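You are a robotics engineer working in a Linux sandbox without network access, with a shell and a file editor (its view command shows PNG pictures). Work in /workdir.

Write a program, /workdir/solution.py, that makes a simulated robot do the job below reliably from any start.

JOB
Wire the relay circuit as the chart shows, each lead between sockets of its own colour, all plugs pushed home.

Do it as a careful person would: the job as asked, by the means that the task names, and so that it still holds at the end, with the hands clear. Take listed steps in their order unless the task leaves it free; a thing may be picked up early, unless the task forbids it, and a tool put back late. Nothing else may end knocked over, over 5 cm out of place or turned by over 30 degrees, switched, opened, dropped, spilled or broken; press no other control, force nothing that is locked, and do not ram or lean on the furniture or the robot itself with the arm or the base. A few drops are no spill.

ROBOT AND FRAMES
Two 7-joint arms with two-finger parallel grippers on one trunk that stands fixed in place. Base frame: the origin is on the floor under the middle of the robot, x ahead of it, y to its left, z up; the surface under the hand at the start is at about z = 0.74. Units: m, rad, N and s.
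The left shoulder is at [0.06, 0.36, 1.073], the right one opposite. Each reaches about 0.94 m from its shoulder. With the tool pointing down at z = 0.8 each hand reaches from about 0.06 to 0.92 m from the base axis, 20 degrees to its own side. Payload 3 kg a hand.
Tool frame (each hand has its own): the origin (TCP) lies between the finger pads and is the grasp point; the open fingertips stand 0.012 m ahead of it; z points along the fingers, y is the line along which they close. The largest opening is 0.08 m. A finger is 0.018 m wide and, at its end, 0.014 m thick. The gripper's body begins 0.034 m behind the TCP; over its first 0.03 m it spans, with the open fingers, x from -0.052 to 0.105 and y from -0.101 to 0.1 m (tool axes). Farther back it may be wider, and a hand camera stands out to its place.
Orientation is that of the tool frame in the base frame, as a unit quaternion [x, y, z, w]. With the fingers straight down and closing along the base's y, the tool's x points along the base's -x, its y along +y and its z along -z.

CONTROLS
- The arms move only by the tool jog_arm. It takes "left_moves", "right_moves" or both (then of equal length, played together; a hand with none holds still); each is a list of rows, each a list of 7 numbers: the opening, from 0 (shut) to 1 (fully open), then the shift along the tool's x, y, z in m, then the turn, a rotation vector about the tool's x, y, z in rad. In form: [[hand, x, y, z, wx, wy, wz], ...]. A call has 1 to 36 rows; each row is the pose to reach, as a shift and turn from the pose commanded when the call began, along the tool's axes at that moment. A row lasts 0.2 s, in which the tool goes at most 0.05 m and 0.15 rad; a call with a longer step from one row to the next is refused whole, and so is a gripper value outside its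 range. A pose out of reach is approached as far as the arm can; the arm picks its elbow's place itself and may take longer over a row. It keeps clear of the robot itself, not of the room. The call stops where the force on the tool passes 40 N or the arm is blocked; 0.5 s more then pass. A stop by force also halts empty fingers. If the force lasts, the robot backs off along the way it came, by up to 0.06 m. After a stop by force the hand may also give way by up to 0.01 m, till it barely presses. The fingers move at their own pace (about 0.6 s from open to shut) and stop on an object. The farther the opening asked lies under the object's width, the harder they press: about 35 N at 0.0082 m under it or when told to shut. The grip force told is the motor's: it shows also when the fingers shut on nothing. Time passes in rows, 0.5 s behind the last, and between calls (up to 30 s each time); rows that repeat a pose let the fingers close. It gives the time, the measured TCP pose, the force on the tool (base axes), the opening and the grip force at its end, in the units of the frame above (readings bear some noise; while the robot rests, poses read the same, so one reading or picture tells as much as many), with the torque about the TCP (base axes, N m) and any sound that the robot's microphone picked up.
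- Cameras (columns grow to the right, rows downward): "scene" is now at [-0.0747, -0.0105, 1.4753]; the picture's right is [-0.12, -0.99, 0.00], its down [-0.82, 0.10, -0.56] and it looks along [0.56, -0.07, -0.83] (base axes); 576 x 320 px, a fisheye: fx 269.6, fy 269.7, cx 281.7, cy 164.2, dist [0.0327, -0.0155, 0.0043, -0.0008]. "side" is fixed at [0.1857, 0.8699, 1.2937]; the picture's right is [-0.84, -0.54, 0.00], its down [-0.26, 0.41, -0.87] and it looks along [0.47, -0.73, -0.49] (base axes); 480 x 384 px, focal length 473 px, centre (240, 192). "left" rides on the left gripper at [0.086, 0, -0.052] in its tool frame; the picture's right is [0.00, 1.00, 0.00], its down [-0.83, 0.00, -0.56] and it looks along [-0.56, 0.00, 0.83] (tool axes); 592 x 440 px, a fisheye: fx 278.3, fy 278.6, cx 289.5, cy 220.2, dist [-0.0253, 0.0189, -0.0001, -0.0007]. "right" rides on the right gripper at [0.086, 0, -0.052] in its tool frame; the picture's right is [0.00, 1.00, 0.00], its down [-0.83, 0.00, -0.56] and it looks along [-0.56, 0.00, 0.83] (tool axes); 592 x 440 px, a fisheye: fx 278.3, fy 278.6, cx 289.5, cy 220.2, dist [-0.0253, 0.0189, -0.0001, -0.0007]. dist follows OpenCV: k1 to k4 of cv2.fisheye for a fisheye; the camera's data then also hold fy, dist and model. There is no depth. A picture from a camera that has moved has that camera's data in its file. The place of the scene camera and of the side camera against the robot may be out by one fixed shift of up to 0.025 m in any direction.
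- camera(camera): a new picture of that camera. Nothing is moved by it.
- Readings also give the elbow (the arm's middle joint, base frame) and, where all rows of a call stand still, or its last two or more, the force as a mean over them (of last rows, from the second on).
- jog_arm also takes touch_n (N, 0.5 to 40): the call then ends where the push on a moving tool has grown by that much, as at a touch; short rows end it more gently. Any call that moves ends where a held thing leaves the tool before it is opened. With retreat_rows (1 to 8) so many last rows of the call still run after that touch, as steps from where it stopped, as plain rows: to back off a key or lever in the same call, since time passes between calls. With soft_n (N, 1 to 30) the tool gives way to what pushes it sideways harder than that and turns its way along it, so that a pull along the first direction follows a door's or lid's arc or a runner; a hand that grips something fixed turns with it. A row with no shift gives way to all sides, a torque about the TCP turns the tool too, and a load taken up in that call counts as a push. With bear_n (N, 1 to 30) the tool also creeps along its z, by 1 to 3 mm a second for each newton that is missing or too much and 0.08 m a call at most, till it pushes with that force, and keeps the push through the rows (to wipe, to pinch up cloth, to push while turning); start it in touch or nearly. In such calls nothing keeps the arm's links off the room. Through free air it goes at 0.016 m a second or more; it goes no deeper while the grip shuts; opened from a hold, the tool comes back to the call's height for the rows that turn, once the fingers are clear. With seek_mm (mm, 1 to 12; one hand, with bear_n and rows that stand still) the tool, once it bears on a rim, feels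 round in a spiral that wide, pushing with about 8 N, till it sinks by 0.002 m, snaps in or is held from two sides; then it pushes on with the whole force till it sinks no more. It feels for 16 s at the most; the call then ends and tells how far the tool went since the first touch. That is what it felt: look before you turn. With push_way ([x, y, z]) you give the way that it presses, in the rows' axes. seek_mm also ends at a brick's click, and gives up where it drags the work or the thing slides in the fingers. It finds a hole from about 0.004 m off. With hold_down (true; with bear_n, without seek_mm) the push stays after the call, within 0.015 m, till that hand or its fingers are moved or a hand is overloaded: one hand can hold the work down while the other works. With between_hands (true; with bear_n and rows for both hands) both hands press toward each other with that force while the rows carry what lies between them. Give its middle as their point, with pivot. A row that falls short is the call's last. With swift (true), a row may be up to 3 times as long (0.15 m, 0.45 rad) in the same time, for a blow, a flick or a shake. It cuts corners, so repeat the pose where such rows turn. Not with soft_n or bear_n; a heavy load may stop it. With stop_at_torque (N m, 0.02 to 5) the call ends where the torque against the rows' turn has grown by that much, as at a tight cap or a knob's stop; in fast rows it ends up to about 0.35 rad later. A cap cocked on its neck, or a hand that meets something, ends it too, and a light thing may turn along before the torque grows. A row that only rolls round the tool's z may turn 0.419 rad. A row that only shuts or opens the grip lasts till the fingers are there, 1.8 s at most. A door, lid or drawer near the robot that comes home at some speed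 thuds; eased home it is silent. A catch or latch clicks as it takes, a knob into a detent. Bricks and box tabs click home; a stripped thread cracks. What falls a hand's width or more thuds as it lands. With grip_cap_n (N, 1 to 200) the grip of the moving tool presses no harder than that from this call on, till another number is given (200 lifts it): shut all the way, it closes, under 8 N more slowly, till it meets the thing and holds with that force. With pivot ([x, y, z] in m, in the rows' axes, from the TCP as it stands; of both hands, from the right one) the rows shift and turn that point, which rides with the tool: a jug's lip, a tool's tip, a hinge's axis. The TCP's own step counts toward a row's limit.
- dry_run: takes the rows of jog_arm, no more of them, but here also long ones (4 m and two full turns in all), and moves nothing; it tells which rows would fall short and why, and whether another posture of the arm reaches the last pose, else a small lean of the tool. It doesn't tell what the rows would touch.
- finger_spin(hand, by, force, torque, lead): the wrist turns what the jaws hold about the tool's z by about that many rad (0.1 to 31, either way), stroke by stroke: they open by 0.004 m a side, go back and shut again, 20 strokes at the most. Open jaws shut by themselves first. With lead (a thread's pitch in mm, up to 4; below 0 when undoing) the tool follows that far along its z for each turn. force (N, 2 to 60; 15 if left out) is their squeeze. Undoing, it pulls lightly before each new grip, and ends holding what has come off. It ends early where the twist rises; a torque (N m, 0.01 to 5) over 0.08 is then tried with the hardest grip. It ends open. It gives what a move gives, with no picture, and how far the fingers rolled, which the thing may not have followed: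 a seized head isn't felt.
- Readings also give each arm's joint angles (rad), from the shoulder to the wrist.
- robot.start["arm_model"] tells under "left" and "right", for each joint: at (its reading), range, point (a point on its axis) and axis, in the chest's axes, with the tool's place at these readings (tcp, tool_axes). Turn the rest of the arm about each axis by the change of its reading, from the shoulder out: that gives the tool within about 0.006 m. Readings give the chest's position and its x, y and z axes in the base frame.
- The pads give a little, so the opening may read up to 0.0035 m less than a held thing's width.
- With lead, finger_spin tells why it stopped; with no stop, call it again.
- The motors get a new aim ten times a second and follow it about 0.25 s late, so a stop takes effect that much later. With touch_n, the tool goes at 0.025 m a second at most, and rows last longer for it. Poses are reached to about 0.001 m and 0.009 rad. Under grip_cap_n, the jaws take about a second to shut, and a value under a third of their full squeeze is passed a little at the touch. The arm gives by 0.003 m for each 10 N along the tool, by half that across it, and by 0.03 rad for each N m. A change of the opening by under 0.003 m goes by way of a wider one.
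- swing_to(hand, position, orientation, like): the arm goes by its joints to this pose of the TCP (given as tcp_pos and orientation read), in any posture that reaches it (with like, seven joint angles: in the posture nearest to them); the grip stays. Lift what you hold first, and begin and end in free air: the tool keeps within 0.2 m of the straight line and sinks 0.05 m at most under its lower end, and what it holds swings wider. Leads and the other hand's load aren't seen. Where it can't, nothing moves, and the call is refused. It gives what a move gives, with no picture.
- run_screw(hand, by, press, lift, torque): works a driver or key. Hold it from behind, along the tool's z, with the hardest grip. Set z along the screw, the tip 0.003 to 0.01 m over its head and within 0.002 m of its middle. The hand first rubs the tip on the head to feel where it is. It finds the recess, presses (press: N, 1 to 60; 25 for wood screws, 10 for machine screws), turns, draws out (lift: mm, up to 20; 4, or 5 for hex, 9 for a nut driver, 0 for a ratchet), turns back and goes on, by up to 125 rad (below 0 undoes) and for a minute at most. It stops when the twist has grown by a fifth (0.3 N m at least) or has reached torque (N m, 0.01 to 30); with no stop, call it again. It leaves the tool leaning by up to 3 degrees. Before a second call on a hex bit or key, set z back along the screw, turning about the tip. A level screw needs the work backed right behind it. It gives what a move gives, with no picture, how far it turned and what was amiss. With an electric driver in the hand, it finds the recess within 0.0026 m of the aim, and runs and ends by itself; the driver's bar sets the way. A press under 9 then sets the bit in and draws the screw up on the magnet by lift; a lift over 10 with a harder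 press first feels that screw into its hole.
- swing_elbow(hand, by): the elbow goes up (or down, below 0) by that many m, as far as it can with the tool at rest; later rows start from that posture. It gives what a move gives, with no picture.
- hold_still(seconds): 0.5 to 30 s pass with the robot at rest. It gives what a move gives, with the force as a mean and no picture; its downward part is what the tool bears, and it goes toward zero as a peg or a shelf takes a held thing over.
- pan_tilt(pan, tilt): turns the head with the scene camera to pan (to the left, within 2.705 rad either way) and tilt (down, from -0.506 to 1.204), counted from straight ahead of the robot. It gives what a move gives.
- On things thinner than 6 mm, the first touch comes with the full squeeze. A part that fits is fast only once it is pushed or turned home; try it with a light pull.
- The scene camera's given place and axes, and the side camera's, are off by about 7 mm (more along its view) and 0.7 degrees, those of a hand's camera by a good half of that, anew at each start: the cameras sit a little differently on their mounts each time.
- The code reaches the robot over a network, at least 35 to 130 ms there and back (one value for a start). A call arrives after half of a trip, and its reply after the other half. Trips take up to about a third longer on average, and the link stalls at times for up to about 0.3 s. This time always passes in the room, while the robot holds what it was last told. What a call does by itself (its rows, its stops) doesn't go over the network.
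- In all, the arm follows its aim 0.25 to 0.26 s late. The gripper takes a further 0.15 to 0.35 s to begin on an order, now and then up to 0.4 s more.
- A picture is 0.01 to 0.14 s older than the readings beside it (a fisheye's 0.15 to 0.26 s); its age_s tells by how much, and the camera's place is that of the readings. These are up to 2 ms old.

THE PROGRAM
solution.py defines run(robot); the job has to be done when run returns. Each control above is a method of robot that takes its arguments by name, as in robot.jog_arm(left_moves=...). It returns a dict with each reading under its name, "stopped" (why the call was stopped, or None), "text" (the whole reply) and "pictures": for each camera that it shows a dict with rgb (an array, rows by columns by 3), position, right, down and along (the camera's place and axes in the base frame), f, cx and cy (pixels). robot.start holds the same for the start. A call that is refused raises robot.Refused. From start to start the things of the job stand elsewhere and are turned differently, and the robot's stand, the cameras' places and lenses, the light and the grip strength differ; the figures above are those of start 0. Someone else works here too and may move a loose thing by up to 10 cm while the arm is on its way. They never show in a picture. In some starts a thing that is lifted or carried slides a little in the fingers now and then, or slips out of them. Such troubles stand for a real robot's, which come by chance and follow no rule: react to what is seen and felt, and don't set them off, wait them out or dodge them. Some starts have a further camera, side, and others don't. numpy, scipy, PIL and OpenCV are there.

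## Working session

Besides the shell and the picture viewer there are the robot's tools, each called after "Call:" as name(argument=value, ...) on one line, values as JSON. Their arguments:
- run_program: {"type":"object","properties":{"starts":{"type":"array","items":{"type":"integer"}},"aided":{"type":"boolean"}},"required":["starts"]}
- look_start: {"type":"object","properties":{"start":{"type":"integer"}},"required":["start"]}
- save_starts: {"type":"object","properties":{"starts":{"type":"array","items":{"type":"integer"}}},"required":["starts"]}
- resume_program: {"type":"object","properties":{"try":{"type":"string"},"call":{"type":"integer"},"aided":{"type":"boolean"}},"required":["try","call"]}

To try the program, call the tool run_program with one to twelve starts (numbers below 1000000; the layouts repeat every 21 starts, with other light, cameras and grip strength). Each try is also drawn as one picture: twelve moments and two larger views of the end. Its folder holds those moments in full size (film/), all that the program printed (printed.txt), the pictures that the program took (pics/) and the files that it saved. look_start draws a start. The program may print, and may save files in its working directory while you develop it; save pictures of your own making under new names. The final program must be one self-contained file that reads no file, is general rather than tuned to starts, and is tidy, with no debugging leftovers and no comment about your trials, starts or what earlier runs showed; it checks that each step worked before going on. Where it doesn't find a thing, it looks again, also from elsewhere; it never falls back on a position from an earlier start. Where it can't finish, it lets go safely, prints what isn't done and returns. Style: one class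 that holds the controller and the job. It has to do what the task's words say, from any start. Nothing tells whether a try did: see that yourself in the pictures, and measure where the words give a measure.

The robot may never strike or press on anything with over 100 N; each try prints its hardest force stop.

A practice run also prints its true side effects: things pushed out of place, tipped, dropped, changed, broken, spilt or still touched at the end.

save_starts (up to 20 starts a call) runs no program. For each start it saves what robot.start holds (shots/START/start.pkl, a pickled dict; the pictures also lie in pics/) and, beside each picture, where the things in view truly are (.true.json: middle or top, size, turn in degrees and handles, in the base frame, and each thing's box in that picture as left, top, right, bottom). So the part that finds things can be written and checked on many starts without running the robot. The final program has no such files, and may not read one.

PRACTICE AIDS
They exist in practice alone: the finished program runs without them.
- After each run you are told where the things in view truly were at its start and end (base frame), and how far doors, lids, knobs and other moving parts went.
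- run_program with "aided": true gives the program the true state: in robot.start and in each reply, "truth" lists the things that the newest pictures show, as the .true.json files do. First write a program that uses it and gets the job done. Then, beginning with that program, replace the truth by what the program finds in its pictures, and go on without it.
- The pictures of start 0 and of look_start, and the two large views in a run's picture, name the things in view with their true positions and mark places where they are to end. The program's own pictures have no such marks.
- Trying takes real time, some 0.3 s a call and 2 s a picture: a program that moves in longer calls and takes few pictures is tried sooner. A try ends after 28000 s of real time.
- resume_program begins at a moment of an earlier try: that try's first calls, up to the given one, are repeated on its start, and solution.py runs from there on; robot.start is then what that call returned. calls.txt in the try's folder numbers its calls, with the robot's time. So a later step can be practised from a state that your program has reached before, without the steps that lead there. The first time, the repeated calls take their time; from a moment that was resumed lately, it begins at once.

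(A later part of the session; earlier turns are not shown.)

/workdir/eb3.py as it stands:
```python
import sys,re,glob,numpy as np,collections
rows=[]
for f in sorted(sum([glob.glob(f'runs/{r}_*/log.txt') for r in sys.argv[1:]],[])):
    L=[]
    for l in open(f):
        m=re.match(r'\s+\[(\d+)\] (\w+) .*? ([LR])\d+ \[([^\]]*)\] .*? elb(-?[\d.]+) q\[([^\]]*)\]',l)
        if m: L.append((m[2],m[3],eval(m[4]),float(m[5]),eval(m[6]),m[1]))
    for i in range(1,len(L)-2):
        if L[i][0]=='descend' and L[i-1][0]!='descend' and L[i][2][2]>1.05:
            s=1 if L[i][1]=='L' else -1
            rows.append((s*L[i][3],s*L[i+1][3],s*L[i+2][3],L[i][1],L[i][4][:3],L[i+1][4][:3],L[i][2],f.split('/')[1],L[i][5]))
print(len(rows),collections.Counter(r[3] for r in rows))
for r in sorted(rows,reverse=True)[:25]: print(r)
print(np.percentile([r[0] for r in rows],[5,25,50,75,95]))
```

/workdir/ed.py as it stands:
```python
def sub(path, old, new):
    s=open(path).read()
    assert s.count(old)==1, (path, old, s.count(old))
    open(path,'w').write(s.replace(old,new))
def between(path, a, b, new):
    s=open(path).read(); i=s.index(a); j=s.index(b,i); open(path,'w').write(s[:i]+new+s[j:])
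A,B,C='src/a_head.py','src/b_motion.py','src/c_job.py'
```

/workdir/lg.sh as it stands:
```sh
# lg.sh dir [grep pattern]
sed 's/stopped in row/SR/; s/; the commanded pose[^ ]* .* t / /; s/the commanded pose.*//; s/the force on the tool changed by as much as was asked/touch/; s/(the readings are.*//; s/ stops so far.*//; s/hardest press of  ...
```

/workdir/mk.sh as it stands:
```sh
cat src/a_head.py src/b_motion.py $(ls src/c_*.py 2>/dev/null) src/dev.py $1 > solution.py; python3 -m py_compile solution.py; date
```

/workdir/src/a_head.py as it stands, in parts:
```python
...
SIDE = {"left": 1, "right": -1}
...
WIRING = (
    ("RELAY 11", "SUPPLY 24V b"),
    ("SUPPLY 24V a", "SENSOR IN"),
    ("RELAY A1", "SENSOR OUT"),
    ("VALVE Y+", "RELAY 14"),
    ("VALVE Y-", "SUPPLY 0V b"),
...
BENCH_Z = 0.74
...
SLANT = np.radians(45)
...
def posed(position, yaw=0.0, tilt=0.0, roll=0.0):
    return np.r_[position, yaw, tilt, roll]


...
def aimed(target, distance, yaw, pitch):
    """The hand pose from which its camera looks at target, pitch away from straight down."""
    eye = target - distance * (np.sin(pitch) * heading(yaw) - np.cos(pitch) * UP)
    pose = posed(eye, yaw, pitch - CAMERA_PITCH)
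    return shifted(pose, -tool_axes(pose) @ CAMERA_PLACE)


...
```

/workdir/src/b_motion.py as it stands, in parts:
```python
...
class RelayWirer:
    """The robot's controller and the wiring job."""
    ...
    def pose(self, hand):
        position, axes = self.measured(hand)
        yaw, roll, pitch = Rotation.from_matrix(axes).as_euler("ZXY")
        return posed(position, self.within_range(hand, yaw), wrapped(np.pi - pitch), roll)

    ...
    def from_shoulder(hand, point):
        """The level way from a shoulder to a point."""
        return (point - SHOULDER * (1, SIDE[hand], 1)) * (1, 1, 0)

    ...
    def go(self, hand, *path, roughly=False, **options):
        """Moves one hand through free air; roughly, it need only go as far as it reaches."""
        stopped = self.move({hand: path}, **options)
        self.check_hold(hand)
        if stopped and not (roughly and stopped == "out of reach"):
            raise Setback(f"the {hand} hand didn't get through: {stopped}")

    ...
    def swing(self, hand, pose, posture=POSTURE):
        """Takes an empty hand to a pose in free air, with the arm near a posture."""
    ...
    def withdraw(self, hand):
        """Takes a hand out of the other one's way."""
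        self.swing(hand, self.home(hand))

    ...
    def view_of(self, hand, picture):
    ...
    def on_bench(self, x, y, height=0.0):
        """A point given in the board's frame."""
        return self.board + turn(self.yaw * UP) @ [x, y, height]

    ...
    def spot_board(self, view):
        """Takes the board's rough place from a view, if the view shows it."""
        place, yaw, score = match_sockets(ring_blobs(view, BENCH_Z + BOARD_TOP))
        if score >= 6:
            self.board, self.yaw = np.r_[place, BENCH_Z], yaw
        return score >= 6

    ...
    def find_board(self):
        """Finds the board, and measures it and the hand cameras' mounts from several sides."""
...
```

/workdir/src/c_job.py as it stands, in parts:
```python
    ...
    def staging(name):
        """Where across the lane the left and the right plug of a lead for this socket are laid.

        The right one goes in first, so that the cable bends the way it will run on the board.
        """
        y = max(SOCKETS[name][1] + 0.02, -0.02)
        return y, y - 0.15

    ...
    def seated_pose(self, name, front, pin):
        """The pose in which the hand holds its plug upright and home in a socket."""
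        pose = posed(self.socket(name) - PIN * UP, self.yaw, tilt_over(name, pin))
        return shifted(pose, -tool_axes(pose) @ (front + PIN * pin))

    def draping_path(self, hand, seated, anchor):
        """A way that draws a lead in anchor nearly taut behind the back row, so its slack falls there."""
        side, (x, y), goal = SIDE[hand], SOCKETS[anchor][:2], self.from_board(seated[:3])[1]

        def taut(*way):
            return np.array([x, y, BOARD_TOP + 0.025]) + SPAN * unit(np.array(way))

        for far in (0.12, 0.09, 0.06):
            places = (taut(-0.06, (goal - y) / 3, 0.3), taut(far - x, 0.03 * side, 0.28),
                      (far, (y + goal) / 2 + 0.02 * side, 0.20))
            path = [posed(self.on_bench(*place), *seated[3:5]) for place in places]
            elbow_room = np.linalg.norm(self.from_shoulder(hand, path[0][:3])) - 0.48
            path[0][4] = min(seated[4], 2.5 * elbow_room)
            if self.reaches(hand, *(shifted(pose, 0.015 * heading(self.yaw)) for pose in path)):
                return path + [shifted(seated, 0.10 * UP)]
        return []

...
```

```bash
cd /workdir; for s in 83 39; do echo == $s; sh lg.sh runs/025_start$s . 230 | grep -v "shot " | grep -B7 -A3 -E "40 N|passed|blocked|through: out|HP" | sed 's/^   //' | cut -c1-215; done | head -90
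```

```text
== 83
[203] swing t=337.9 R1 [0.513, -0.0311, 0.9995] F[0.4, -0.2, -1.2] op20.9 elb-0.3 q[0.8, 0.0, -0.1, -0.3, 0.6]  
[204] swing t=340.3 R0 [0.5201, -0.4302, 1.0402] F[-0.2, -0.3, 0.3] op20.9 elb-0.37 q[-0.1, -0.1, -0.1, -0.0, 1.3]  
[205] look_from t=342.2 L7 [0.4248, 0.2102, 1.0325] F[-0.35, -0.11, -0.24] op20.9 elb0.34 q[0.1, -0.2, 0.2, 0.2, 1.3] R7 [0.4246, -0.2728, 1.0291] F[-0.68, 0.35, 0.08] op20.9 elb-0.35 q[0.1, -0.3, 0.1, 0.1, 1.3]  
[208] look_from t=344.4 L7 [0.5727, 0.3291, 1.0214] F[0.82, 0.38, -0.21] op20.9 elb0.36 q[-0.0, 0.1, 0.1, 0.0, 1.2] R7 [0.5718, -0.3912, 1.024] F[0.7, -0.34, -0.26] op20.9 elb-0.37 q[-0.0, 0.1, -0.0, -0.0, 1.2]  
[211] swing t=347.2 L2 [0.5199, 0.3686, 1.0403] F[-0.6, -0.7, -0.8] op20.9 elb0.36 q[-0.0, -0.1, 0.0, 0.0, 1.3]  
[212] look_closely t=350.0 R11 [0.4806, -0.3519, 0.8229] F[0.43, 0.0, -0.77] op50.0 elb-0.36 q[-0.0, 0.2, -0.0, 0.2, 0.7]  
[214] pick t=351.5 R3 [0.4801, -0.3541, 0.78] F[0.0, 0.0, -0.4] op25.8 elb-0.36 q[-0.1, 0.4, 0.0, 0.2, 0.6]  
[215] lower t=353.9 R8 [0.4799, -0.3541, 0.7543] F[-1.2, 0.5, -0.3] op25.8 elb-0.37 q[-0.1, 0.4, 0.0, 0.2, 0.5] SR 8: the force on the tool passed its limit at 40 N 
[216] grip t=355.1 R1 [0.48, -0.3541, 0.7543] F[-0.28, -0.25, 0.2] op11.6 elb-0.37 q[-0.1, 0.4, 0.0, 0.2, 0.5]  
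[217] pick t=356.4 R4 [0.4801, -0.3545, 0.8133] F[-1.3, -0.1, -0.5] op11.6 elb-0.36 q[-0.0, 0.3, 0.0, 0.2, 0.6]  
BEND 1
--
[736] descend t=1374.2 R2 [0.615, -0.0977, 0.8563] F[-0.5, 0.1, 0.4] op11.6 elb-0.51 q[2.4, -1.2, -1.9, -2.5, 1.2]  
VALVE Y+ to RELAY 14: forced at RELAY 14
[737] recover t=1376.0 R6 [0.6145, -0.0983, 0.9158] F[1.6, -0.2, -0.3] op11.6 elb-0.53 q[2.3, -1.1, -1.8, -2.4, 1.2]  
[738] retreat t=1378.1 R8 [0.5369, -0.1695, 0.9532] F[0.1, 0.7, 0.0] op11.6 elb-0.57 q[2.1, -1.2, -1.5, -1.3, 1.4]   the right forearm leant on something, up to 19 N:
[739] set_down t=1381.9 R16 [0.3696, -0.1721, 0.7784] F[-0.2, -0.5, 0.0] op11.6 elb-0.57 q[2.2, -1.4, -1.9, -0.9, 1.6]   the right forearm leant on something, up to 17 N:
[740] lower t=1383.6 R6 [0.3687, -0.1729, 0.7573] F[0.3, -0.4, 1.0] op11.6 elb-0.56 q[2.2, -1.5, -2.0, -0.9, 1.5]  
[741] grip t=1385.1 R1 [0.3688, -0.1729, 0.7573] F[0.23, 0.27, 0.45] op20.8 elb-0.56 q[2.2, -1.5, -2.0, -0.9, 1.5]  
[742] let_go t=1387.1 R2 [0.3679, -0.1728, 0.7972] F[0.7, 0.3, -0.6] op20.9 elb-0.56 q[2.2, -1.3, -1.9, -0.8, 1.5] SR 2: the arm was blocked (forearm on something outside)  the right forearm leant on something, up t
[743] swing t=1388.2 R6 [0.3687, -0.1723, 0.8536] F[-0.5, -0.3, 0.1] op20.9 elb-0.57 q[2.2, -1.3, -1.8, -0.7, 1.5] SR 4: the arm was blocked; 
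[744] swing t=1389.2 R0 [0.3709, -0.171, 0.8584] F[0.3, 0.7, 0.1] op20.9 elb-0.57 q[2.2, -1.3, -1.8, -0.7, 1.5] stopped: the arm was blocked; 
[745] swing t=1390.1 R11 [0.3713, -0.17, 0.8717] F[0.2, -0.2, 0.2] op20.9 elb-0.57 q[2.2, -1.2, -1.8, -0.7, 1.6] SR 2: the arm was blocked; 
[746] swing t=1391.0 R4 [0.3699, -0.1687, 0.8776] F[-0.9, 0.8, 0.0] op20.9 elb-0.57 q[2.2, -1.2, -1.7, -0.6, 1.6] SR 2: the arm was blocked; 
[747] swing t=1391.9 R0 [0.3719, -0.1684, 0.8798] F[0.2, 0.8, -0.3] op20.9 elb-0.57 q[2.2, -1.2, -1.7, -0.6, 1.6] stopped: the arm was blocked (forearm on something outside); 
[748] swing t=1392.8 R9 [0.3708, -0.1683, 0.8855] F[0.0, -1.0, 1.5] op20.9 elb-0.57 q[2.2, -1.2, -1.7, -0.6, 1.6] SR 2: the arm was blocked; 
VALVE Y+ to RELAY 14: the right hand didn't get through: SR 2: the arm was blocked; 
[749] swing t=1393.6 R3 [0.3704, -0.1676, 0.8892] F[-0.4, -0.6, -0.2] op20.9 elb-0.56 q[2.2, -1.2, -1.7, -0.6, 1.6] SR 2: the arm was blocked; 
[750] swing t=1395.4 R0 [0.3715, -0.1674, 0.893] F[1.0, -1.1, -0.6] op20.9 elb-0.56 q[2.2, -1.1, -1.7, -0.5, 1.5] stopped: the arm was blocked (forearm on something outside); 
[751] swing t=1397.5 R10 [0.3771, -0.1755, 0.9645] F[-0.1, -0.1, -0.3] op20.9 elb-0.56 q[2.1, -1.0, -1.6, -0.4, 1.6] SR 4: the arm was blocked (forearm on something outside)  the right forearm leant on something, up
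[752] swing t=1398.2 R1 [0.3763, -0.1757, 0.9986] F[0.4, -0.5, 0.3] op20.9 elb-0.56 q[2.0, -1.0, -1.5, -0.4, 1.7]   HP:32 N
[753] swing t=1401.6 R0 [0.5891, -0.0984, 1.0103] F[-0.5, -0.7, -0.4] op20.9 elb-0.29 q[0.4, 0.3, 0.0, 0.1, 1.3]   HP:32 N
[754] look_from t=1402.8 R3 [0.5889, -0.0982, 1.0105] F[-0.24, -0.18, -0.26] op20.9 elb-0.29 q[0.4, 0.3, 0.0, 0.1, 1.3]   HP:32 N
RIM [0, 0, 0]
TAKE OFF VALVE Y+
[756] swing t=1406.4 R0 [0.5901, -0.1723, 1.0039] F[0.9, -0.7, -0.7] op20.9 elb-0.12 q[1.9, 0.8, -1.4, 1.7, 0.2]   HP:32 N
[757] draw t=1407.8 R4 [0.6267, -0.1719, 0.8578] F[-0.2, -1.3, 0.7] op26.0 elb-0.05 q[1.7, 1.2, -1.1, 2.3, 0.4]   HP:32 N
[758] draw t=1409.4 R5 [0.6607, -0.1712, 0.8232] F[-0.6, -0.1, 0.5] op25.9 elb-0.05 q[1.5, 1.3, -1.1, 2.3, 0.4]   HP:32 N
[759] grip t=1410.5 R1 [0.6605, -0.1711, 0.8224] F[-0.7, 0.06, 0.99] op12.2 elb-0.05 q[1.5, 1.3, -1.1, 2.3, 0.4]   HP:32 N
[760] draw t=1412.9 R9 [0.6614, -0.1705, 0.8493] F[0.4, 0.7, -0.4] op12.2 elb-0.05 q[1.5, 1.2, -1.1, 2.2, 0.4]  pop HP:32 N
[761] draw t=1413.8 R2 [0.6617, -0.1721, 0.9099] F[-0.1, 0.5, -0.6] op12.2 elb-0.07 q[1.6, 1.1, -1.2, 2.0, 0.3]   HP:32 N
[762] retreat t=1415.8 R7 [0.5342, -0.1697, 0.9494] F[0.1, -1.0, -0.2] op12.2 elb-0.13 q[1.8, 0.8, -1.5, 0.9, 1.1]   HP:32 N
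BEND 1
[763] lay_out t=1417.7 R7 [0.5351, -0.1718, 1.2198] F[-0.3, -0.5, 0.1] op12.2 elb-0.18 q[1.7, 0.6, -1.8, 0.5, 1.8]   HP:32 N
[764] lay_out t=1421.7 R17 [0.2865, 0.1108, 1.1795] F[-0.26, 0.09, -0.31] op12.2 elb-0.13 q[2.4, 1.0, -1.9, 0.8, 1.9]   HP:32 N
[765] lay_out t=1423.2 R5 [0.2878, 0.1088, 1.1232] F[0.22, 0.38, -0.53] op12.2 elb-0.13 q[2.4, 1.0, -1.8, 0.9, 1.8]   HP:32 N
[766] set_down t=1427.2 R17 [0.395, 0.0084, 0.7811] F[1.0, -0.1, 0.3] op12.2 elb-0.06 q[1.6, 1.2, -1.1, 1.1, 1.8]   HP:32 N
[767] lower t=1429.1 R7 [0.3948, 0.0089, 0.7579] F[-0.3, 0.3, 0.4] op12.2 elb-0.05 q[1.6, 1.2, -1.0, 1.1, 1.8] SR 7: touch; 
[768] grip t=1430.3 R1 [0.3947, 0.009, 0.7579] F[0.07, -0.14, 0.25] op21.4 elb-0.05 q[1.6, 1.2, -1.0, 1.1, 1.8]   HP:32 N
[769] let_go t=1431.2 R2 [0.3951, 0.0085, 0.809] F[-0.3, -0.5, 0.4] op21.4 elb-0.06 q[1.6, 1.1, -1.1, 1.0, 1.8]   HP:32 N
TAKE OFF RELAY 11
[770] swing t=1435.1 R16 [0.6076, -0.0047, 1.0144] F[0.7, -0.1, -0.1] op21.4 elb-0.05 q[1.9, 1.3, -1.6, 1.4, 0.8]   HP:32 N
[771] draw t=1436.5 R4 [0.6349, -0.0042, 0.862] F[-0.4, 0.5, -0.2] op26.0 elb-0.04 q[1.8, 1.4, -1.3, 1.6, 0.6]   HP:32 N
[772] draw t=1438.0 R5 [0.6661, -0.0027, 0.8234] F[-0.4, -0.2, -0.7] op26.0 elb-0.04 q[1.7, 1.5, -1.2, 1.6, 0.6]   HP:32 N
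[773] settle t=1438.8 R1 [0.6661, -0.0027, 0.8233] F[0.9, -0.7, 0.2] op26.0 elb-0.04 q[1.7, 1.5, -1.2, 1.6, 0.6]   HP:32 N
[774] settle t=1439.5 R1 [0.6659, -0.0044, 0.8224] F[-0.1, 0.5, 0.7] op26.0 elb-0.04 q[1.7, 1.5, -1.2, 1.6, 0.6]   HP:32 N
[775] grip t=1440.5 R1 [0.6652, -0.0042, 0.8218] F[-0.51, 0.24, 0.44] op12.2 elb-0.04 q[1.7, 1.5, -1.2, 1.7, 0.6]   HP:32 N
[776] draw t=1442.8 R9 [0.6665, -0.0039, 0.8479] F[0.2, 0.3, 0.3] op12.2 elb-0.04 q[1.7, 1.4, -1.2, 1.6, 0.6]  pop HP:32 N
[777] draw t=1443.8 R2 [0.6664, -0.0055, 0.9082] F[0.0, 0.1, -0.2] op12.2 elb-0.04 q[1.7, 1.4, -1.3, 1.5, 0.7]   HP:32 N
[778] retreat t=1445.3 R5 [0.5354, -0.0038, 0.9504] F[0.2, 0.7, -1.0] op12.2 elb-0.07 q[1.8, 1.1, -1.5, 1.1, 1.3]   HP:32 N
[779] set_down t=1449.5 R18 [0.3714, -0.0989, 0.7792] F[0.6, -0.6, 0.6] op12.2 elb-0.06 q[1.6, 1.1, -1.1, 1.1, 1.7]   HP:32 N
[780] lower t=1451.3 R6 [0.3715, -0.0985, 0.7577] F[0.0, 0.1, -0.5] op12.2 elb-0.06 q[1.6, 1.1, -1.0, 1.1, 1.7]   HP:32 N
[781] grip t=1452.4 R1 [0.3714, -0.0984, 0.7577] F[0.21, 0.18, -0.05] op21.3 elb-0.06 q[1.6, 1.1, -1.0, 1.1, 1.7]   HP:32 N
[782] let_go t=1453.4 R2 [0.3711, -0.0989, 0.8079] F[-1.1, 0.9, -1.0] op21.3 elb-0.07 q[1.6, 1.0, -1.2, 1.0, 1.7]   HP:32 N
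[783] swing t=1454.9 R5 [0.3723, -0.1003, 1.0003] F[-0.5, -0.5, -0.5] op21.3 elb-0.13 q[1.9, 0.8, -1.6, 0.8, 2.0]   HP:32 N
[784] swing t=1458.6 R0 [0.5925, -0.097, 1.001] F[-0.2, -0.1, 0.2] op21.3 elb-0.21 q[1.8, 0.4, -1.4, -0.8, -0.0]   HP:32 N
[785] draw t=1459.9 R4 [0.6255, -0.0965, 0.855] F[-1.2, -0.6, 0.3] op26.5 elb-0.11 q[1.4, 0.9, -1.0, -0.6, -0.4]   HP:32 N
[786] draw t=1461.7 R6 [0.6648, -0.0989, 0.8213] F[0.0, -0.5, -0.3] op26.5 elb-0.11 q[1.2, 1.0, -0.9, -0.5, -0.4]   HP:32 N
[787] settle t=1462.4 R1 [0.6639, -0.0975, 0.8203] F[0.6, 0.6, -0.3] op26.5 elb-0.1 q[1.2, 1.0, -0.9, -0.5, -0.4]   HP:32 N
[788] settle t=1463.2 R1 [0.6627, -0.097, 0.8196] F[0.2, -0.3, 0.3] op26.5 elb-0.11 q[1.2, 1.0, -0.9, -0.5, -0.4]   HP:32 N
[789] grip t=1464.3 R1 [0.6627, -0.0977, 0.8198] F[0.05, -0.41, 0.39] op12.1 elb-0.11 q[1.2, 1.0, -0.9, -0.5, -0.4]   HP:32 N
[790] draw t=1466.7 R9 [0.6629, -0.097, 0.8458] F[0.7, -0.1, -0.1] op12.1 elb-0.12 q[1.2, 0.9, -0.9, -0.6, -0.3]  pop HP:32 N
[791] draw t=1467.6 R2 [0.6631, -0.0981, 0.9075] F[-0.2, 0.3, -0.8] op12.1 elb-0.16 q[1.2, 0.7, -1.0, -0.6, -0.2]   HP:32 N
[792] retreat t=1469.7 R7 [0.5342, -0.0989, 0.9489] F[0.5, -0.2, 0.7] op12.1 elb-0.3 q[0.5, 0.1, -0.0, 0.0, 0.8]   HP:32 N
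BEND 1
[793] lay_out t=1471.8 R7 [0.5348, -0.0939, 1.2216] F[-0.2, 0.0, 0.4] op12.1 elb-0.31 q[0.5, 0.0, -0.0, -0.0, 1.6]   HP:32 N
[794] lay_out t=1475.2 R14 [0.2871, -0.203, 1.1865] F[-0.08, 0.29, -0.56] op12.1 elb-0.4 q[0.6, -0.5, 0.0, 0.0, 2.0]   HP:32 N
[795] lay_out t=1476.7 R5 [0.2894, -0.2014, 1.1319] F[0.16, 0.11, -0.53] op12.1 elb-0.39 q[0.6, -0.5, 0.0, 0.0, 1.9]   HP:32 N
[796] set_down t=1480.7 R17 [0.3936, -0.0505, 0.7801] F[-0.4, 0.3, 0.2] op12.1 elb-0.25 q[0.4, 0.6, 0.1, 0.5, 1.1]   HP:32 N
[797] lower t=1482.6 R7 [0.3936, -0.0509, 0.7564] F[0.3, -0.5, -0.1] op12.1 elb-0.25 q[0.4, 0.6, 0.1, 0.5, 1.1]   HP:32 N
[798] grip t=1483.8 R1 [0.3936, -0.0509, 0.7565] F[-0.07, -0.17, 0.2] op20.8 elb-0.25 q[0.4, 0.6, 0.1, 0.5, 1.1]   HP:32 N
[799] let_go t=1484.7 R2 [0.3932, -0.0502, 0.8054] F[0.1, 0.4, -1.1] op20.8 elb-0.26 q[0.4, 0.5, 0.1, 0.5, 1.1]   HP:32 N
[800] swing t=1487.9 R13 [0.5132, -0.0318, 0.9667] F[-1.3, 0.1, 0.4] op20.8 elb-0.3 q[0.5, 0.1, 0.1, -0.3, 0.6]   HP:32 N
[801] look_from t=1489.0 R3 [0.5131, -0.032, 0.9666] F[0.06, -0.12, 0.01] op20.8 elb-0.3 q[0.5, 0.1, 0.1, -0.3, 0.5]   HP:32 N
CONNECTED 4
[803] swing t=1489.8 R1 [0.5135, -0.0322, 1.0002] F[0.1, 0.0, -0.9] op20.8 elb-0.3 q[0.5, 0.0, 0.1, -0.3, 0.6]   HP:32 N
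[804] swing t=1492.1 R0 [0.5198, -0.4308, 1.0402] F[0.0, 0.4, 0.5] op20.8 elb-0.37 q[0.1, -0.1, -0.2, -0.0, 1.3]   HP:32 N
[805] look_from t=1494.0 L7 [0.425, 0.2093, 1.0302] F[0.08, -0.67, 0.01] op21.0 elb0.35 q[0.2, -0.2, 0.1, 0.1, 1.3] R7 [0.4263, -0.2738, 1.0306] F[-0.36, 0.93, 0.06] op20.8 elb-0.36 q[0.2, -0.3, -0.0, 0.1, 1.3]   HP
[808] look_from t=1496.1 L7 [0.5719, 0.3292, 1.0209] F[0.67, 0.3, -0.06] op21.0 elb0.35 q[0.1, 0.1, -0.0, 0.0, 1.2] R7 [0.5719, -0.3874, 1.0214] F[0.71, -0.45, 0.34] op20.8 elb-0.36 q[0.1, 0.1, -0.2, -0.0, 1.2]   HP
```

```bash
cd /workdir; sh lg.sh runs/025_start98 . 150 | awk '/forced/{f=1} f' | sed 's/^   //' | head -14;  sh lg.sh runs/025_start98 "shot|TAKE|to RELAY|to SUPPLY|FIT" 100 | tail -62; python3 eb3.py 025 | head -8
```

```text
VALVE Y+ to RELAY 14: forced at RELAY 14
[331] recover t=571.2 L7 [0.7137, -0.0472, 0.9174] F[0.2, 0.5, 0.3] op11.9 elb0.14 q[1.1, 0.8, -0.7, -0.7, 0.1]  
[332] retreat t=573.3 L7 [0.6361, -0.121, 0.9483] F[0.0, -1.0, -0.6] op11.9 elb0.18 q[0.7, 0.8, 0.1, -0.0, 1.1]  
[333] set_down t=577.7 L19 [0.4705, -0.1219, 0.7818] F[0.2, 0.7, -0.7] op11.9 elb0.18 q[0.5, 1.1, 0.3, 0.3, 1.5]  
[334] lower t=579.6 L7 [0.471, -0.1217, 0.7572] F[0.5, 0.3, -0.3] op11.9 elb0.17 q[0.6, 1.1, 0.2, 0.3, 1.5]  
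[335] grip t=581.1 L1 [0.4709, -0.1217, 0.7572] F[0.31, 0.42, -0.18] op20.8 elb0.17 q[0.6, 1.1, 0.2, 0.3, 1.5]  
[336] let_go t=582.0 L2 [0.4704, -0.1219, 0.8063] F[-0.2, -0.5, 0.3] op20.8 elb0.18 q[0.5, 1.0, 0.3, 0.3, 1.5]  
[337] swing t=583.7 L5 [0.4699, -0.1225, 1.0019] F[-1.1, 0.6, 0.2] op20.8 elb0.21 q[0.5, 0.8, 0.3, 0.3, 1.8]  
[338] swing t=586.8 L0 [0.5205, 0.4193, 1.0398] F[-0.3, -1.1, -0.1] op20.8 elb0.37 q[-0.0, -0.1, -0.1, -0.0, 1.3]  
[339] swing t=590.3 L13 [0.6873, -0.0414, 1.0099] F[0.1, -0.1, 0.2] op20.8 elb0.2 q[0.5, 1.1, 0.2, -0.0, 1.8]   left hand out of reach, approached 
VALVE Y+ to RELAY 14: the left hand didn't get through: out of reach
[340] swing t=593.9 L0 [0.5204, 0.4197, 1.0401] F[-0.1, -0.4, -0.3] op20.8 elb0.37 q[-0.1, -0.1, -0.0, -0.0, 1.3]  
[341] swing t=597.4 L13 [0.686, -0.0428, 1.0118] F[-0.3, -0.4, -0.2] op20.8 elb0.2 q[0.5, 1.1, 0.2, -0.0, 1.8]   left hand out of reach, approached
VALVE Y+ to RELAY 14: the left hand didn't get through: out of reach
FIT [0.0085 0.     0.0238] 42.610888839313034 26
   [743] shot 138 left look_from/view_board
   [747] shot 139 left look_from/stage
   [748] shot 140 right look_from/stage
   [750] shot 141 left look_from/stage
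   [751] shot 142 right look_from/stage
   [754] shot 143 left look_closely/take
   [770] shot 144 right look_from/take_head
   [772] shot 145 right look_closely/take_head
   [779] shot 146 left look_from/plug_in
   [780] shot 147 right measure_grip/plug_in
FIT [0.009  0.     0.0218] 45.286252817736646 28
   [792] shot 148 right look_from/take_tail
TAKE OFF VALVE Y+
VALVE Y+ to RELAY 14: the lead's free plug couldn't be had
   [811] shot 149 left look_from/stage
   [812] shot 150 right look_from/stage
   [814] shot 151 left look_from/stage
   [815] shot 152 right look_from/stage
   [818] shot 153 right look_closely/take
   [832] shot 154 right look_from/take_head
   [835] shot 155 right look_from/take_head
VALVE Y+ to RELAY 14: the lead doesn't lie alone in front of the board
   [838] shot 156 left look_from/stage
   [839] shot 157 right look_from/stage
   [841] shot 158 left look_from/stage
   [842] shot 159 right look_from/stage
   [845] shot 160 right look_closely/take
   [859] shot 161 right look_from/take_head
   [861] shot 162 right look_closely/take_head
VALVE Y+ to RELAY 14: the fingers met something above the bench
   [868] shot 163 left look_from/stage
   [869] shot 164 right look_from/stage
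   [871] shot 165 left look_from/stage
   [872] shot 166 right look_from/stage
   [875] shot 167 right look_closely/take
   [889] shot 168 right look_from/take_head
   [891] shot 169 right look_closely/take_head
   [898] shot 170 left look_from/plug_in
   [899] shot 171 right measure_grip/plug_in
FIT [0.0072 0.     0.0264] 33.72593664494831 27
   [912] shot 172 right look_from/take_tail
   [914] shot 173 right look_closely/take_tail
   [926] shot 174 right look_from/take_tail
TAKE OFF VALVE Y+
VALVE Y+ to RELAY 14: the lead's free plug couldn't be had
   [945] shot 175 left look_from/stage
   [946] shot 176 right look_from/stage
   [948] shot 177 left look_from/stage
   [949] shot 178 right look_from/stage
   [952] shot 179 right look_closely/take
   [967] shot 180 right look_from/take_head
   [969] shot 181 right look_closely/take_head
   [976] shot 182 left look_from/plug_in
   [977] shot 183 right measure_grip/plug_in
FIT [0.012  0.     0.0199] 49.89859948406519 24
   [992] shot 184 right look_from/take_tail
TAKE OFF VALVE Y+
VALVE Y+ to RELAY 14: the lead's free plug couldn't be had
Not done: VALVE Y+ to RELAY 14
Not done: VALVE Y- to SUPPLY 0V b
Not done: RELAY A2 to SUPPLY 0V a
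63 Counter({'L': 41, 'R': 22})
(0.43, 0.42, 0.45, 'R', (1.9, -0.4, -1.2), (2.5, -0.4, -2.2), (0.5591, -0.1143, 1.1349), '025_start83', '1348')
(0.4, 0.4, 0.41, 'R', (1.9, -0.3, -1.3), (2.6, -0.5, -2.2), (0.5535, -0.0718, 1.1374), '025_start101', '709')
(0.31, 0.41, 0.48, 'R', (2.4, 0.1, -2.1), (2.5, -0.4, -2.3), (0.6072, -0.145, 1.1396), '025_start83', '731')
(0.31, 0.24, 0.16, 'R', (1.0, -0.0, -0.4), (0.9, 0.4, -0.6), (0.557, -0.023, 1.1392), '025_start83', '1445')
(0.3, 0.4, 0.44, 'R', (2.3, 0.1, -1.9), (2.6, -0.4, -2.2), (0.606, -0.1141, 1.1384), '025_start101', '81')
(0.3, 0.4, 0.44, 'R', (2.3, 0.1, -2.0), (2.5, -0.4, -2.2), (0.6084, -0.1452, 1.139), '025_start88', '617')
(0.3, 0.25, 0.2, 'R', (0.9, 0.1, -0.5), (0.7, 0.5, -0.5), (0.6581, -0.0951, 1.1394), '025_start39', '702')
```

```bash
cd /workdir; cat > /tmp/e.py <<'E'
from ed import *
sub(C,"""            elbow_room = np.linalg.norm(self.from_shoulder(hand, path[0][:3])) - 0.48
            path[0][4] = min(seated[4], 2.5 * elbow_room)
""","")
E
PYTHONPATH=. python3 /tmp/e.py
cat > e15.py <<'E'
def run(robot):
    w=RelayWirer(robot); t0=time.time()
    views=[w.view_of(h,robot.start['pictures'][h]) for h in SIDE]
    if not any(w.spot_board(v) for v in views): w.find_board()
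    rng=np.random.default_rng(int(robot.start['left_tcp_pos'][0]*1e4)); out=[]
    hand='right'; w.withdraw('left'); w.opening[hand]=0.012
    def note(tag): rec['q'].append((tag,list(w.readings[hand+'_joint angles']),list(w.readings[hand+'_elbow']),list(w.pose(hand))))
    def elbow(by):
        w.readings=robot.swing_elbow(hand=hand,by=by); note('elbow'); rec['text']=w.readings['text'][:300]
    while time.time()-t0<600:
        anchor,name=WIRING[rng.choice([0,3,3,4,5])]
        tilt=np.radians(rng.uniform(40,52)); y=w.staging(anchor)[0]-rng.uniform(0,0.12)
        grab=posed(w.on_bench(rng.uniform(-0.27,-0.19),y,0.076),rng.uniform(-0.5,0.5),-SLANT)
        for var in (0,1,2):
            rec=dict(board=w.board,name=name,tilt=tilt,var=var,q=[]); out.append(rec)
            try:
                w.swing(hand,aimed(w.on_bench(-0.14,y),0.36,0,np.radians(24)))
                w.go(hand,grab); note('grab')
                here,station=w.pose(hand),w.station(name)
                w.go(hand,posed(np.r_[here[:2],BENCH_Z+0.12],here[3],-SLANT/2),posed(station[:3],w.yaw),station,step=0.03); note('station')
                pin=np.array([np.sin(tilt),0,np.cos(tilt)]); seated=w.seated_pose(name,0.023*pin,pin)
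                if var==1: elbow(-0.06)
                for i,p in enumerate(w.draping_path(hand,seated,anchor)):
                    w.go(hand,p,step=0.03); note('d%d'%i)
                    if var==2 and i==0 and w.readings[hand+'_joint angles'][0]>1.9: elbow(-0.05)
                    if w.readings[hand+'_elbow'][1]<-0.39 and i: break
            except w.troubles as t: rec['err']=str(t)[:100]
    pickle.dump(out,open('out.pkl','wb')); print(len(out))
E
sh mk.sh e15.py
```

```text
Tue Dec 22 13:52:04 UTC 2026
```

Call:
run_program(starts=[4,20,17,6,2,7])

```text
start 4: the program ran to its end; ended at 684 s after 300 calls; force stops 0; side effects: none; picture: runs/026_start4/film.png
truly, at the start (base frame, m): red lead middle [0.606, 0.332, 0.743]; red plug middle [0.483, 0.35, 0.746], turned 90.0 degrees; red plug middle [0.483, 0.312, 0.746], turned 90.0 degrees; yellow lead middle [0.608, 0.212, 0.743]; yellow plug middle [0.486, 0.235, 0.746], turned 88.0 degrees; yellow plug middle [0.485, 0.197, 0.746], turned 88.0 degrees; blue lead middle [0.56, 0.175, 0.75]; blue plug middle [0.446, 0.13, 0.746], turned 121.0 degrees; blue plug middle [0.465, 0.098, 0.746], turned 121.0 degrees; red lead middle [0.611, -0.251, 0.743]; red plug middle [0.506, -0.185, 0.746], turned 90.0 degrees; red plug middle [0.506, -0.223, 0.746], turned 90.0 degrees; yellow lead middle [0.6, -0.347, 0.743]; yellow plug middle [0.477, -0.336, 0.746], turned 94.0 degrees; yellow plug middle [0.479, -0.374, 0.746], turned 94.0 degrees; blue lead middle [0.797, -0.374, 0.743]
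truly, at the end (base frame, m): red lead middle [0.606, 0.332, 0.743]; red plug middle [0.483, 0.35, 0.746], turned 90.0 degrees; red plug middle [0.483, 0.312, 0.746], turned 90.0 degrees; yellow lead middle [0.608, 0.212, 0.743]; yellow plug middle [0.486, 0.235, 0.746], turned 88.0 degrees; yellow plug middle [0.485, 0.197, 0.746], turned 88.0 degrees; blue lead middle [0.56, 0.175, 0.75]; blue plug middle [0.446, 0.13, 0.746], turned 121.0 degrees; blue plug middle [0.465, 0.098, 0.746], turned 121.0 degrees; red lead middle [0.611, -0.251, 0.743]; red plug middle [0.506, -0.185, 0.746], turned 90.0 degrees; red plug middle [0.506, -0.223, 0.746], turned 90.0 degrees; yellow lead middle [0.6, -0.347, 0.743]; yellow plug middle [0.477, -0.336, 0.746], turned 94.0 degrees; yellow plug middle [0.479, -0.374, 0.746], turned 94.0 degrees; blue lead middle [0.797, -0.374, 0.743]
33

start 20: the program ran to its end; ended at 691 s after 297 calls; force stops 0; side effects: none; picture: runs/026_start20/film.png
truly, at the start (base frame, m): red lead middle [0.644, 0.344, 0.743]; red plug middle [0.533, 0.363, 0.746], turned 70.0 degrees; red plug middle [0.52, 0.328, 0.746], turned 70.0 degrees; yellow lead middle [0.724, 0.297, 0.743]; yellow plug middle [0.603, 0.323, 0.746], turned 87.0 degrees; yellow plug middle [0.601, 0.285, 0.746], turned 87.0 degrees; blue lead middle [0.607, 0.234, 0.743]; blue plug middle [0.485, 0.203, 0.746], turned 121.0 degrees; blue plug middle [0.504, 0.171, 0.746], turned 121.0 degrees; red lead middle [0.564, -0.231, 0.743]; red plug middle [0.489, -0.13, 0.746], turned 65.0 degrees; red plug middle [0.474, -0.164, 0.746], turned 65.0 degrees; yellow lead middle [0.59, -0.397, 0.743]; yellow plug middle [0.494, -0.318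, 0.746], turned 60.0 degrees; yellow plug middle [0.475, -0.351, 0.746], turned 60.0 degrees; blue lead middle [0.795, -0.516, 0.743]
truly, at the end (base frame, m): red lead middle [0.644, 0.344, 0.743]; red plug middle [0.533, 0.363, 0.746], turned 70.0 degrees; red plug middle [0.52, 0.328, 0.746], turned 70.0 degrees; yellow lead middle [0.724, 0.297, 0.743]; yellow plug middle [0.603, 0.323, 0.746], turned 87.0 degrees; yellow plug middle [0.601, 0.285, 0.746], turned 87.0 degrees; blue lead middle [0.607, 0.234, 0.743]; blue plug middle [0.485, 0.203, 0.746], turned 121.0 degrees; blue plug middle [0.504, 0.171, 0.746], turned 121.0 degrees; red lead middle [0.564, -0.231, 0.743]; red plug middle [0.489, -0.13, 0.746], turned 65.0 degrees; red plug middle [0.474, -0.164, 0.746], turned 65.0 degrees; yellow lead middle [0.59, -0.397, 0.743]; yellow plug middle [0.494, -0.318, 0.746], turned 60.0 degrees; yellow plug middle [0.475, -0.351, 0.746], turned 60.0 degrees; blue lead middle [0.795, -0.516, 0.743]
33

start 17: the program ran to its end; ended at 672 s after 304 calls; force stops 0; side effects: none; picture: runs/026_start17/film.png
truly, at the start (base frame, m): red lead middle [0.796, 0.414, 0.743]; red plug middle [0.679, 0.375, 0.746], turned 117.0 degrees; red plug middle [0.696, 0.341, 0.746], turned 117.0 degrees; yellow lead middle [0.649, 0.281, 0.743]; yellow plug middle [0.525, 0.294, 0.746], turned 93.0 degrees; yellow plug middle [0.527, 0.256, 0.746], turned 93.0 degrees; blue lead middle [0.78, 0.176, 0.743]; blue plug middle [0.657, 0.191, 0.746], turned 91.0 degrees; blue plug middle [0.657, 0.153, 0.746], turned 91.0 degrees; red lead middle [0.637, -0.296, 0.743]; red plug middle [0.512, -0.31, 0.746], turned 123.0 degrees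; red plug middle [0.532, -0.342, 0.746], turned 123.0 degrees; yellow lead middle [0.753, -0.329, 0.743]; yellow plug middle [0.643, -0.387, 0.746], turned 129.0 degrees; yellow plug middle [0.667, -0.417, 0.746], turned 129.0 degrees; blue lead middle [0.609, -0.439, 0.743]
truly, at the end (base frame, m): red lead middle [0.796, 0.414, 0.743]; red plug middle [0.679, 0.375, 0.746], turned 117.0 degrees; red plug middle [0.696, 0.341, 0.746], turned 117.0 degrees; yellow lead middle [0.649, 0.281, 0.743]; yellow plug middle [0.525, 0.294, 0.746], turned 93.0 degrees; yellow plug middle [0.527, 0.256, 0.746], turned 93.0 degrees; blue lead middle [0.78, 0.176, 0.743]; blue plug middle [0.657, 0.191, 0.746], turned 91.0 degrees; blue plug middle [0.657, 0.153, 0.746], turned 91.0 degrees; red lead middle [0.637, -0.296, 0.743]; red plug middle [0.512, -0.31, 0.746], turned 123.0 degrees; red plug middle [0.532, -0.342, 0.746], turned 123.0 degrees; yellow lead middle [0.753, -0.329, 0.743]; yellow plug middle [0.643, -0.387, 0.746], turned 129.0 degrees; yellow plug middle [0.667, -0.417, 0.746], turned 129.0 degrees; blue lead middle [0.609, -0.439, 0.743]
33

start 6: the program ran to its end; ended at 627 s after 272 calls; force stops 0; side effects: none; picture: runs/026_start6/film.png
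truly, at the start (base frame, m): red lead middle [0.812, 0.314, 0.743]; red plug middle [0.701, 0.369, 0.746], turned 72.0 degrees; red plug middle [0.69, 0.333, 0.746], turned 72.0 degrees; yellow lead middle [0.619, 0.284, 0.743]; yellow plug middle [0.497, 0.259, 0.746], turned 112.0 degrees; yellow plug middle [0.511, 0.224, 0.746], turned 112.0 degrees; blue lead middle [0.584, 0.153, 0.743]; blue plug middle [0.526, 0.114, 0.746], turned 59.0 degrees; blue plug middle [0.507, 0.081, 0.746], turned 59.0 degrees; red lead middle [0.783, -0.332, 0.743]; red plug middle [0.68, -0.309, 0.746], turned 80.0 degrees; red plug middle [0.674, -0.346, 0.746], turned 80.0 degrees; yellow lead middle [0.664, -0.388, 0.743]; yellow plug middle [0.548, -0.346, 0.746], turned 79.0 degrees; yellow plug middle [0.54, -0.383, 0.746], turned 79.0 degrees; blue lead middle [0.791, -0.488, 0.743]
truly, at the end (base frame, m): red lead middle [0.812, 0.314, 0.743]; red plug middle [0.701, 0.369, 0.746], turned 72.0 degrees; red plug middle [0.69, 0.333, 0.746], turned 72.0 degrees; yellow lead middle [0.619, 0.284, 0.743]; yellow plug middle [0.497, 0.259, 0.746], turned 112.0 degrees; yellow plug middle [0.511, 0.224, 0.746], turned 112.0 degrees; blue lead middle [0.584, 0.153, 0.743]; blue plug middle [0.526, 0.114, 0.746], turned 59.0 degrees; blue plug middle [0.507, 0.081, 0.746], turned 59.0 degrees; red lead middle [0.783, -0.332, 0.743]; red plug middle [0.674, -0.346, 0.746], turned 80.0 degrees; yellow lead middle [0.664, -0.388, 0.743]; yellow plug middle [0.548, -0.346, 0.746], turned 79.0 degrees; yellow plug middle [0.54, -0.383, 0.746], turned 79.0 degrees; blue lead middle [0.791, -0.488, 0.743]; blue plug middle [0.667, -0.501, 0.746], turned 105.0 degrees
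30

start 2: the program ran to its end; ended at 641 s after 310 calls; force stops 0; side effects: none; picture: runs/026_start2/film.png
truly, at the start (base frame, m): red lead middle [0.725, 0.545, 0.743]; red plug middle [0.614, 0.49, 0.746], turned 125.0 degrees; red plug middle [0.636, 0.459, 0.746], turned 125.0 degrees; yellow lead middle [0.627, 0.244, 0.743]; yellow plug middle [0.518, 0.261, 0.746], turned 67.0 degrees; yellow plug middle [0.503, 0.226, 0.746], turned 67.0 degrees; blue lead middle [0.557, 0.208, 0.745]; blue plug middle [0.457, 0.151, 0.746], turned 113.0 degrees; blue plug middle [0.472, 0.116, 0.746], turned 113.0 degrees; red lead middle [0.7, -0.244, 0.743]; red plug middle [0.581, -0.208, 0.746], turned 82.0 degrees; red plug middle [0.577, -0.246, 0.746], turned 82.0 degrees; yellow lead middle [0.802, -0.325, 0.743]; yellow plug middle [0.681, -0.312, 0.747], turned -101.0 degrees; yellow plug middle [0.685, -0.344, 0.749], turned -72.0 degrees; blue lead middle [0.684, -0.351, 0.743]
truly, at the end (base frame, m): red lead middle [0.725, 0.545, 0.743]; red plug middle [0.614, 0.49, 0.746], turned 125.0 degrees; red plug middle [0.636, 0.459, 0.746], turned 125.0 degrees; yellow lead middle [0.627, 0.244, 0.743]; yellow plug middle [0.518, 0.261, 0.746], turned 67.0 degrees; yellow plug middle [0.503, 0.226, 0.746], turned 67.0 degrees; blue lead middle [0.557, 0.208, 0.745]; blue plug middle [0.457, 0.151, 0.746], turned 113.0 degrees; blue plug middle [0.472, 0.116, 0.746], turned 113.0 degrees; red lead middle [0.7, -0.244, 0.743]; red plug middle [0.581, -0.208, 0.746], turned 82.0 degrees; red plug middle [0.577, -0.246, 0.746], turned 82.0 degrees; yellow lead middle [0.802, -0.325, 0.743]; yellow plug middle [0.681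, -0.312, 0.747], turned -101.0 degrees; yellow plug middle [0.685, -0.344, 0.749], turned -72.0 degrees; blue lead middle [0.684, -0.351, 0.743]
36

start 7: the program ran to its end; ended at 663 s after 308 calls; force stops 0; side effects: none; picture: runs/026_start7/film.png
truly, at the start (base frame, m): red lead middle [0.612, 0.326, 0.743]; red plug middle [0.52, 0.41, 0.746], turned 56.0 degrees; red plug middle [0.499, 0.378, 0.746], turned 56.0 degrees; yellow lead middle [0.844, 0.252, 0.743]; yellow plug middle [0.72, 0.256, 0.746], turned 97.0 degrees; yellow plug middle [0.725, 0.218, 0.746], turned 97.0 degrees; blue lead middle [0.591, 0.189, 0.749]; blue plug middle [0.48, 0.139, 0.746], turned 124.0 degrees; blue plug middle [0.501, 0.108, 0.746], turned 124.0 degrees; red lead middle [0.57, -0.237, 0.756]; red plug middle [0.454, -0.177, 0.747], turned 68.0 degrees; red plug middle [0.458, -0.224, 0.747], turned 64.0 degrees; yellow lead middle [0.593, -0.261, 0.753]; yellow plug middle [0.471, -0.286, 0.746], turned 108.0 degrees; yellow plug middle [0.498, -0.341, 0.746], turned 132.0 degrees; blue lead middle [0.767, -0.509, 0.743]
truly, at the end (base frame, m): red lead middle [0.612, 0.326, 0.743]; red plug middle [0.52, 0.41, 0.746], turned 56.0 degrees; red plug middle [0.499, 0.378, 0.746], turned 56.0 degrees; yellow lead middle [0.844, 0.252, 0.743]; yellow plug middle [0.72, 0.256, 0.746], turned 97.0 degrees; yellow plug middle [0.725, 0.218, 0.746], turned 97.0 degrees; blue lead middle [0.591, 0.189, 0.749]; blue plug middle [0.48, 0.139, 0.746], turned 124.0 degrees; blue plug middle [0.501, 0.108, 0.746], turned 124.0 degrees; red lead middle [0.57, -0.237, 0.756]; red plug middle [0.454, -0.177, 0.747], turned 68.0 degrees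; red plug middle [0.458, -0.224, 0.747], turned 64.0 degrees; yellow lead middle [0.593, -0.261, 0.753]; yellow plug middle [0.471, -0.286, 0.746], turned 108.0 degrees; yellow plug middle [0.498, -0.341, 0.746], turned 132.0 degrees; blue lead middle [0.767, -0.509, 0.743]
33
```

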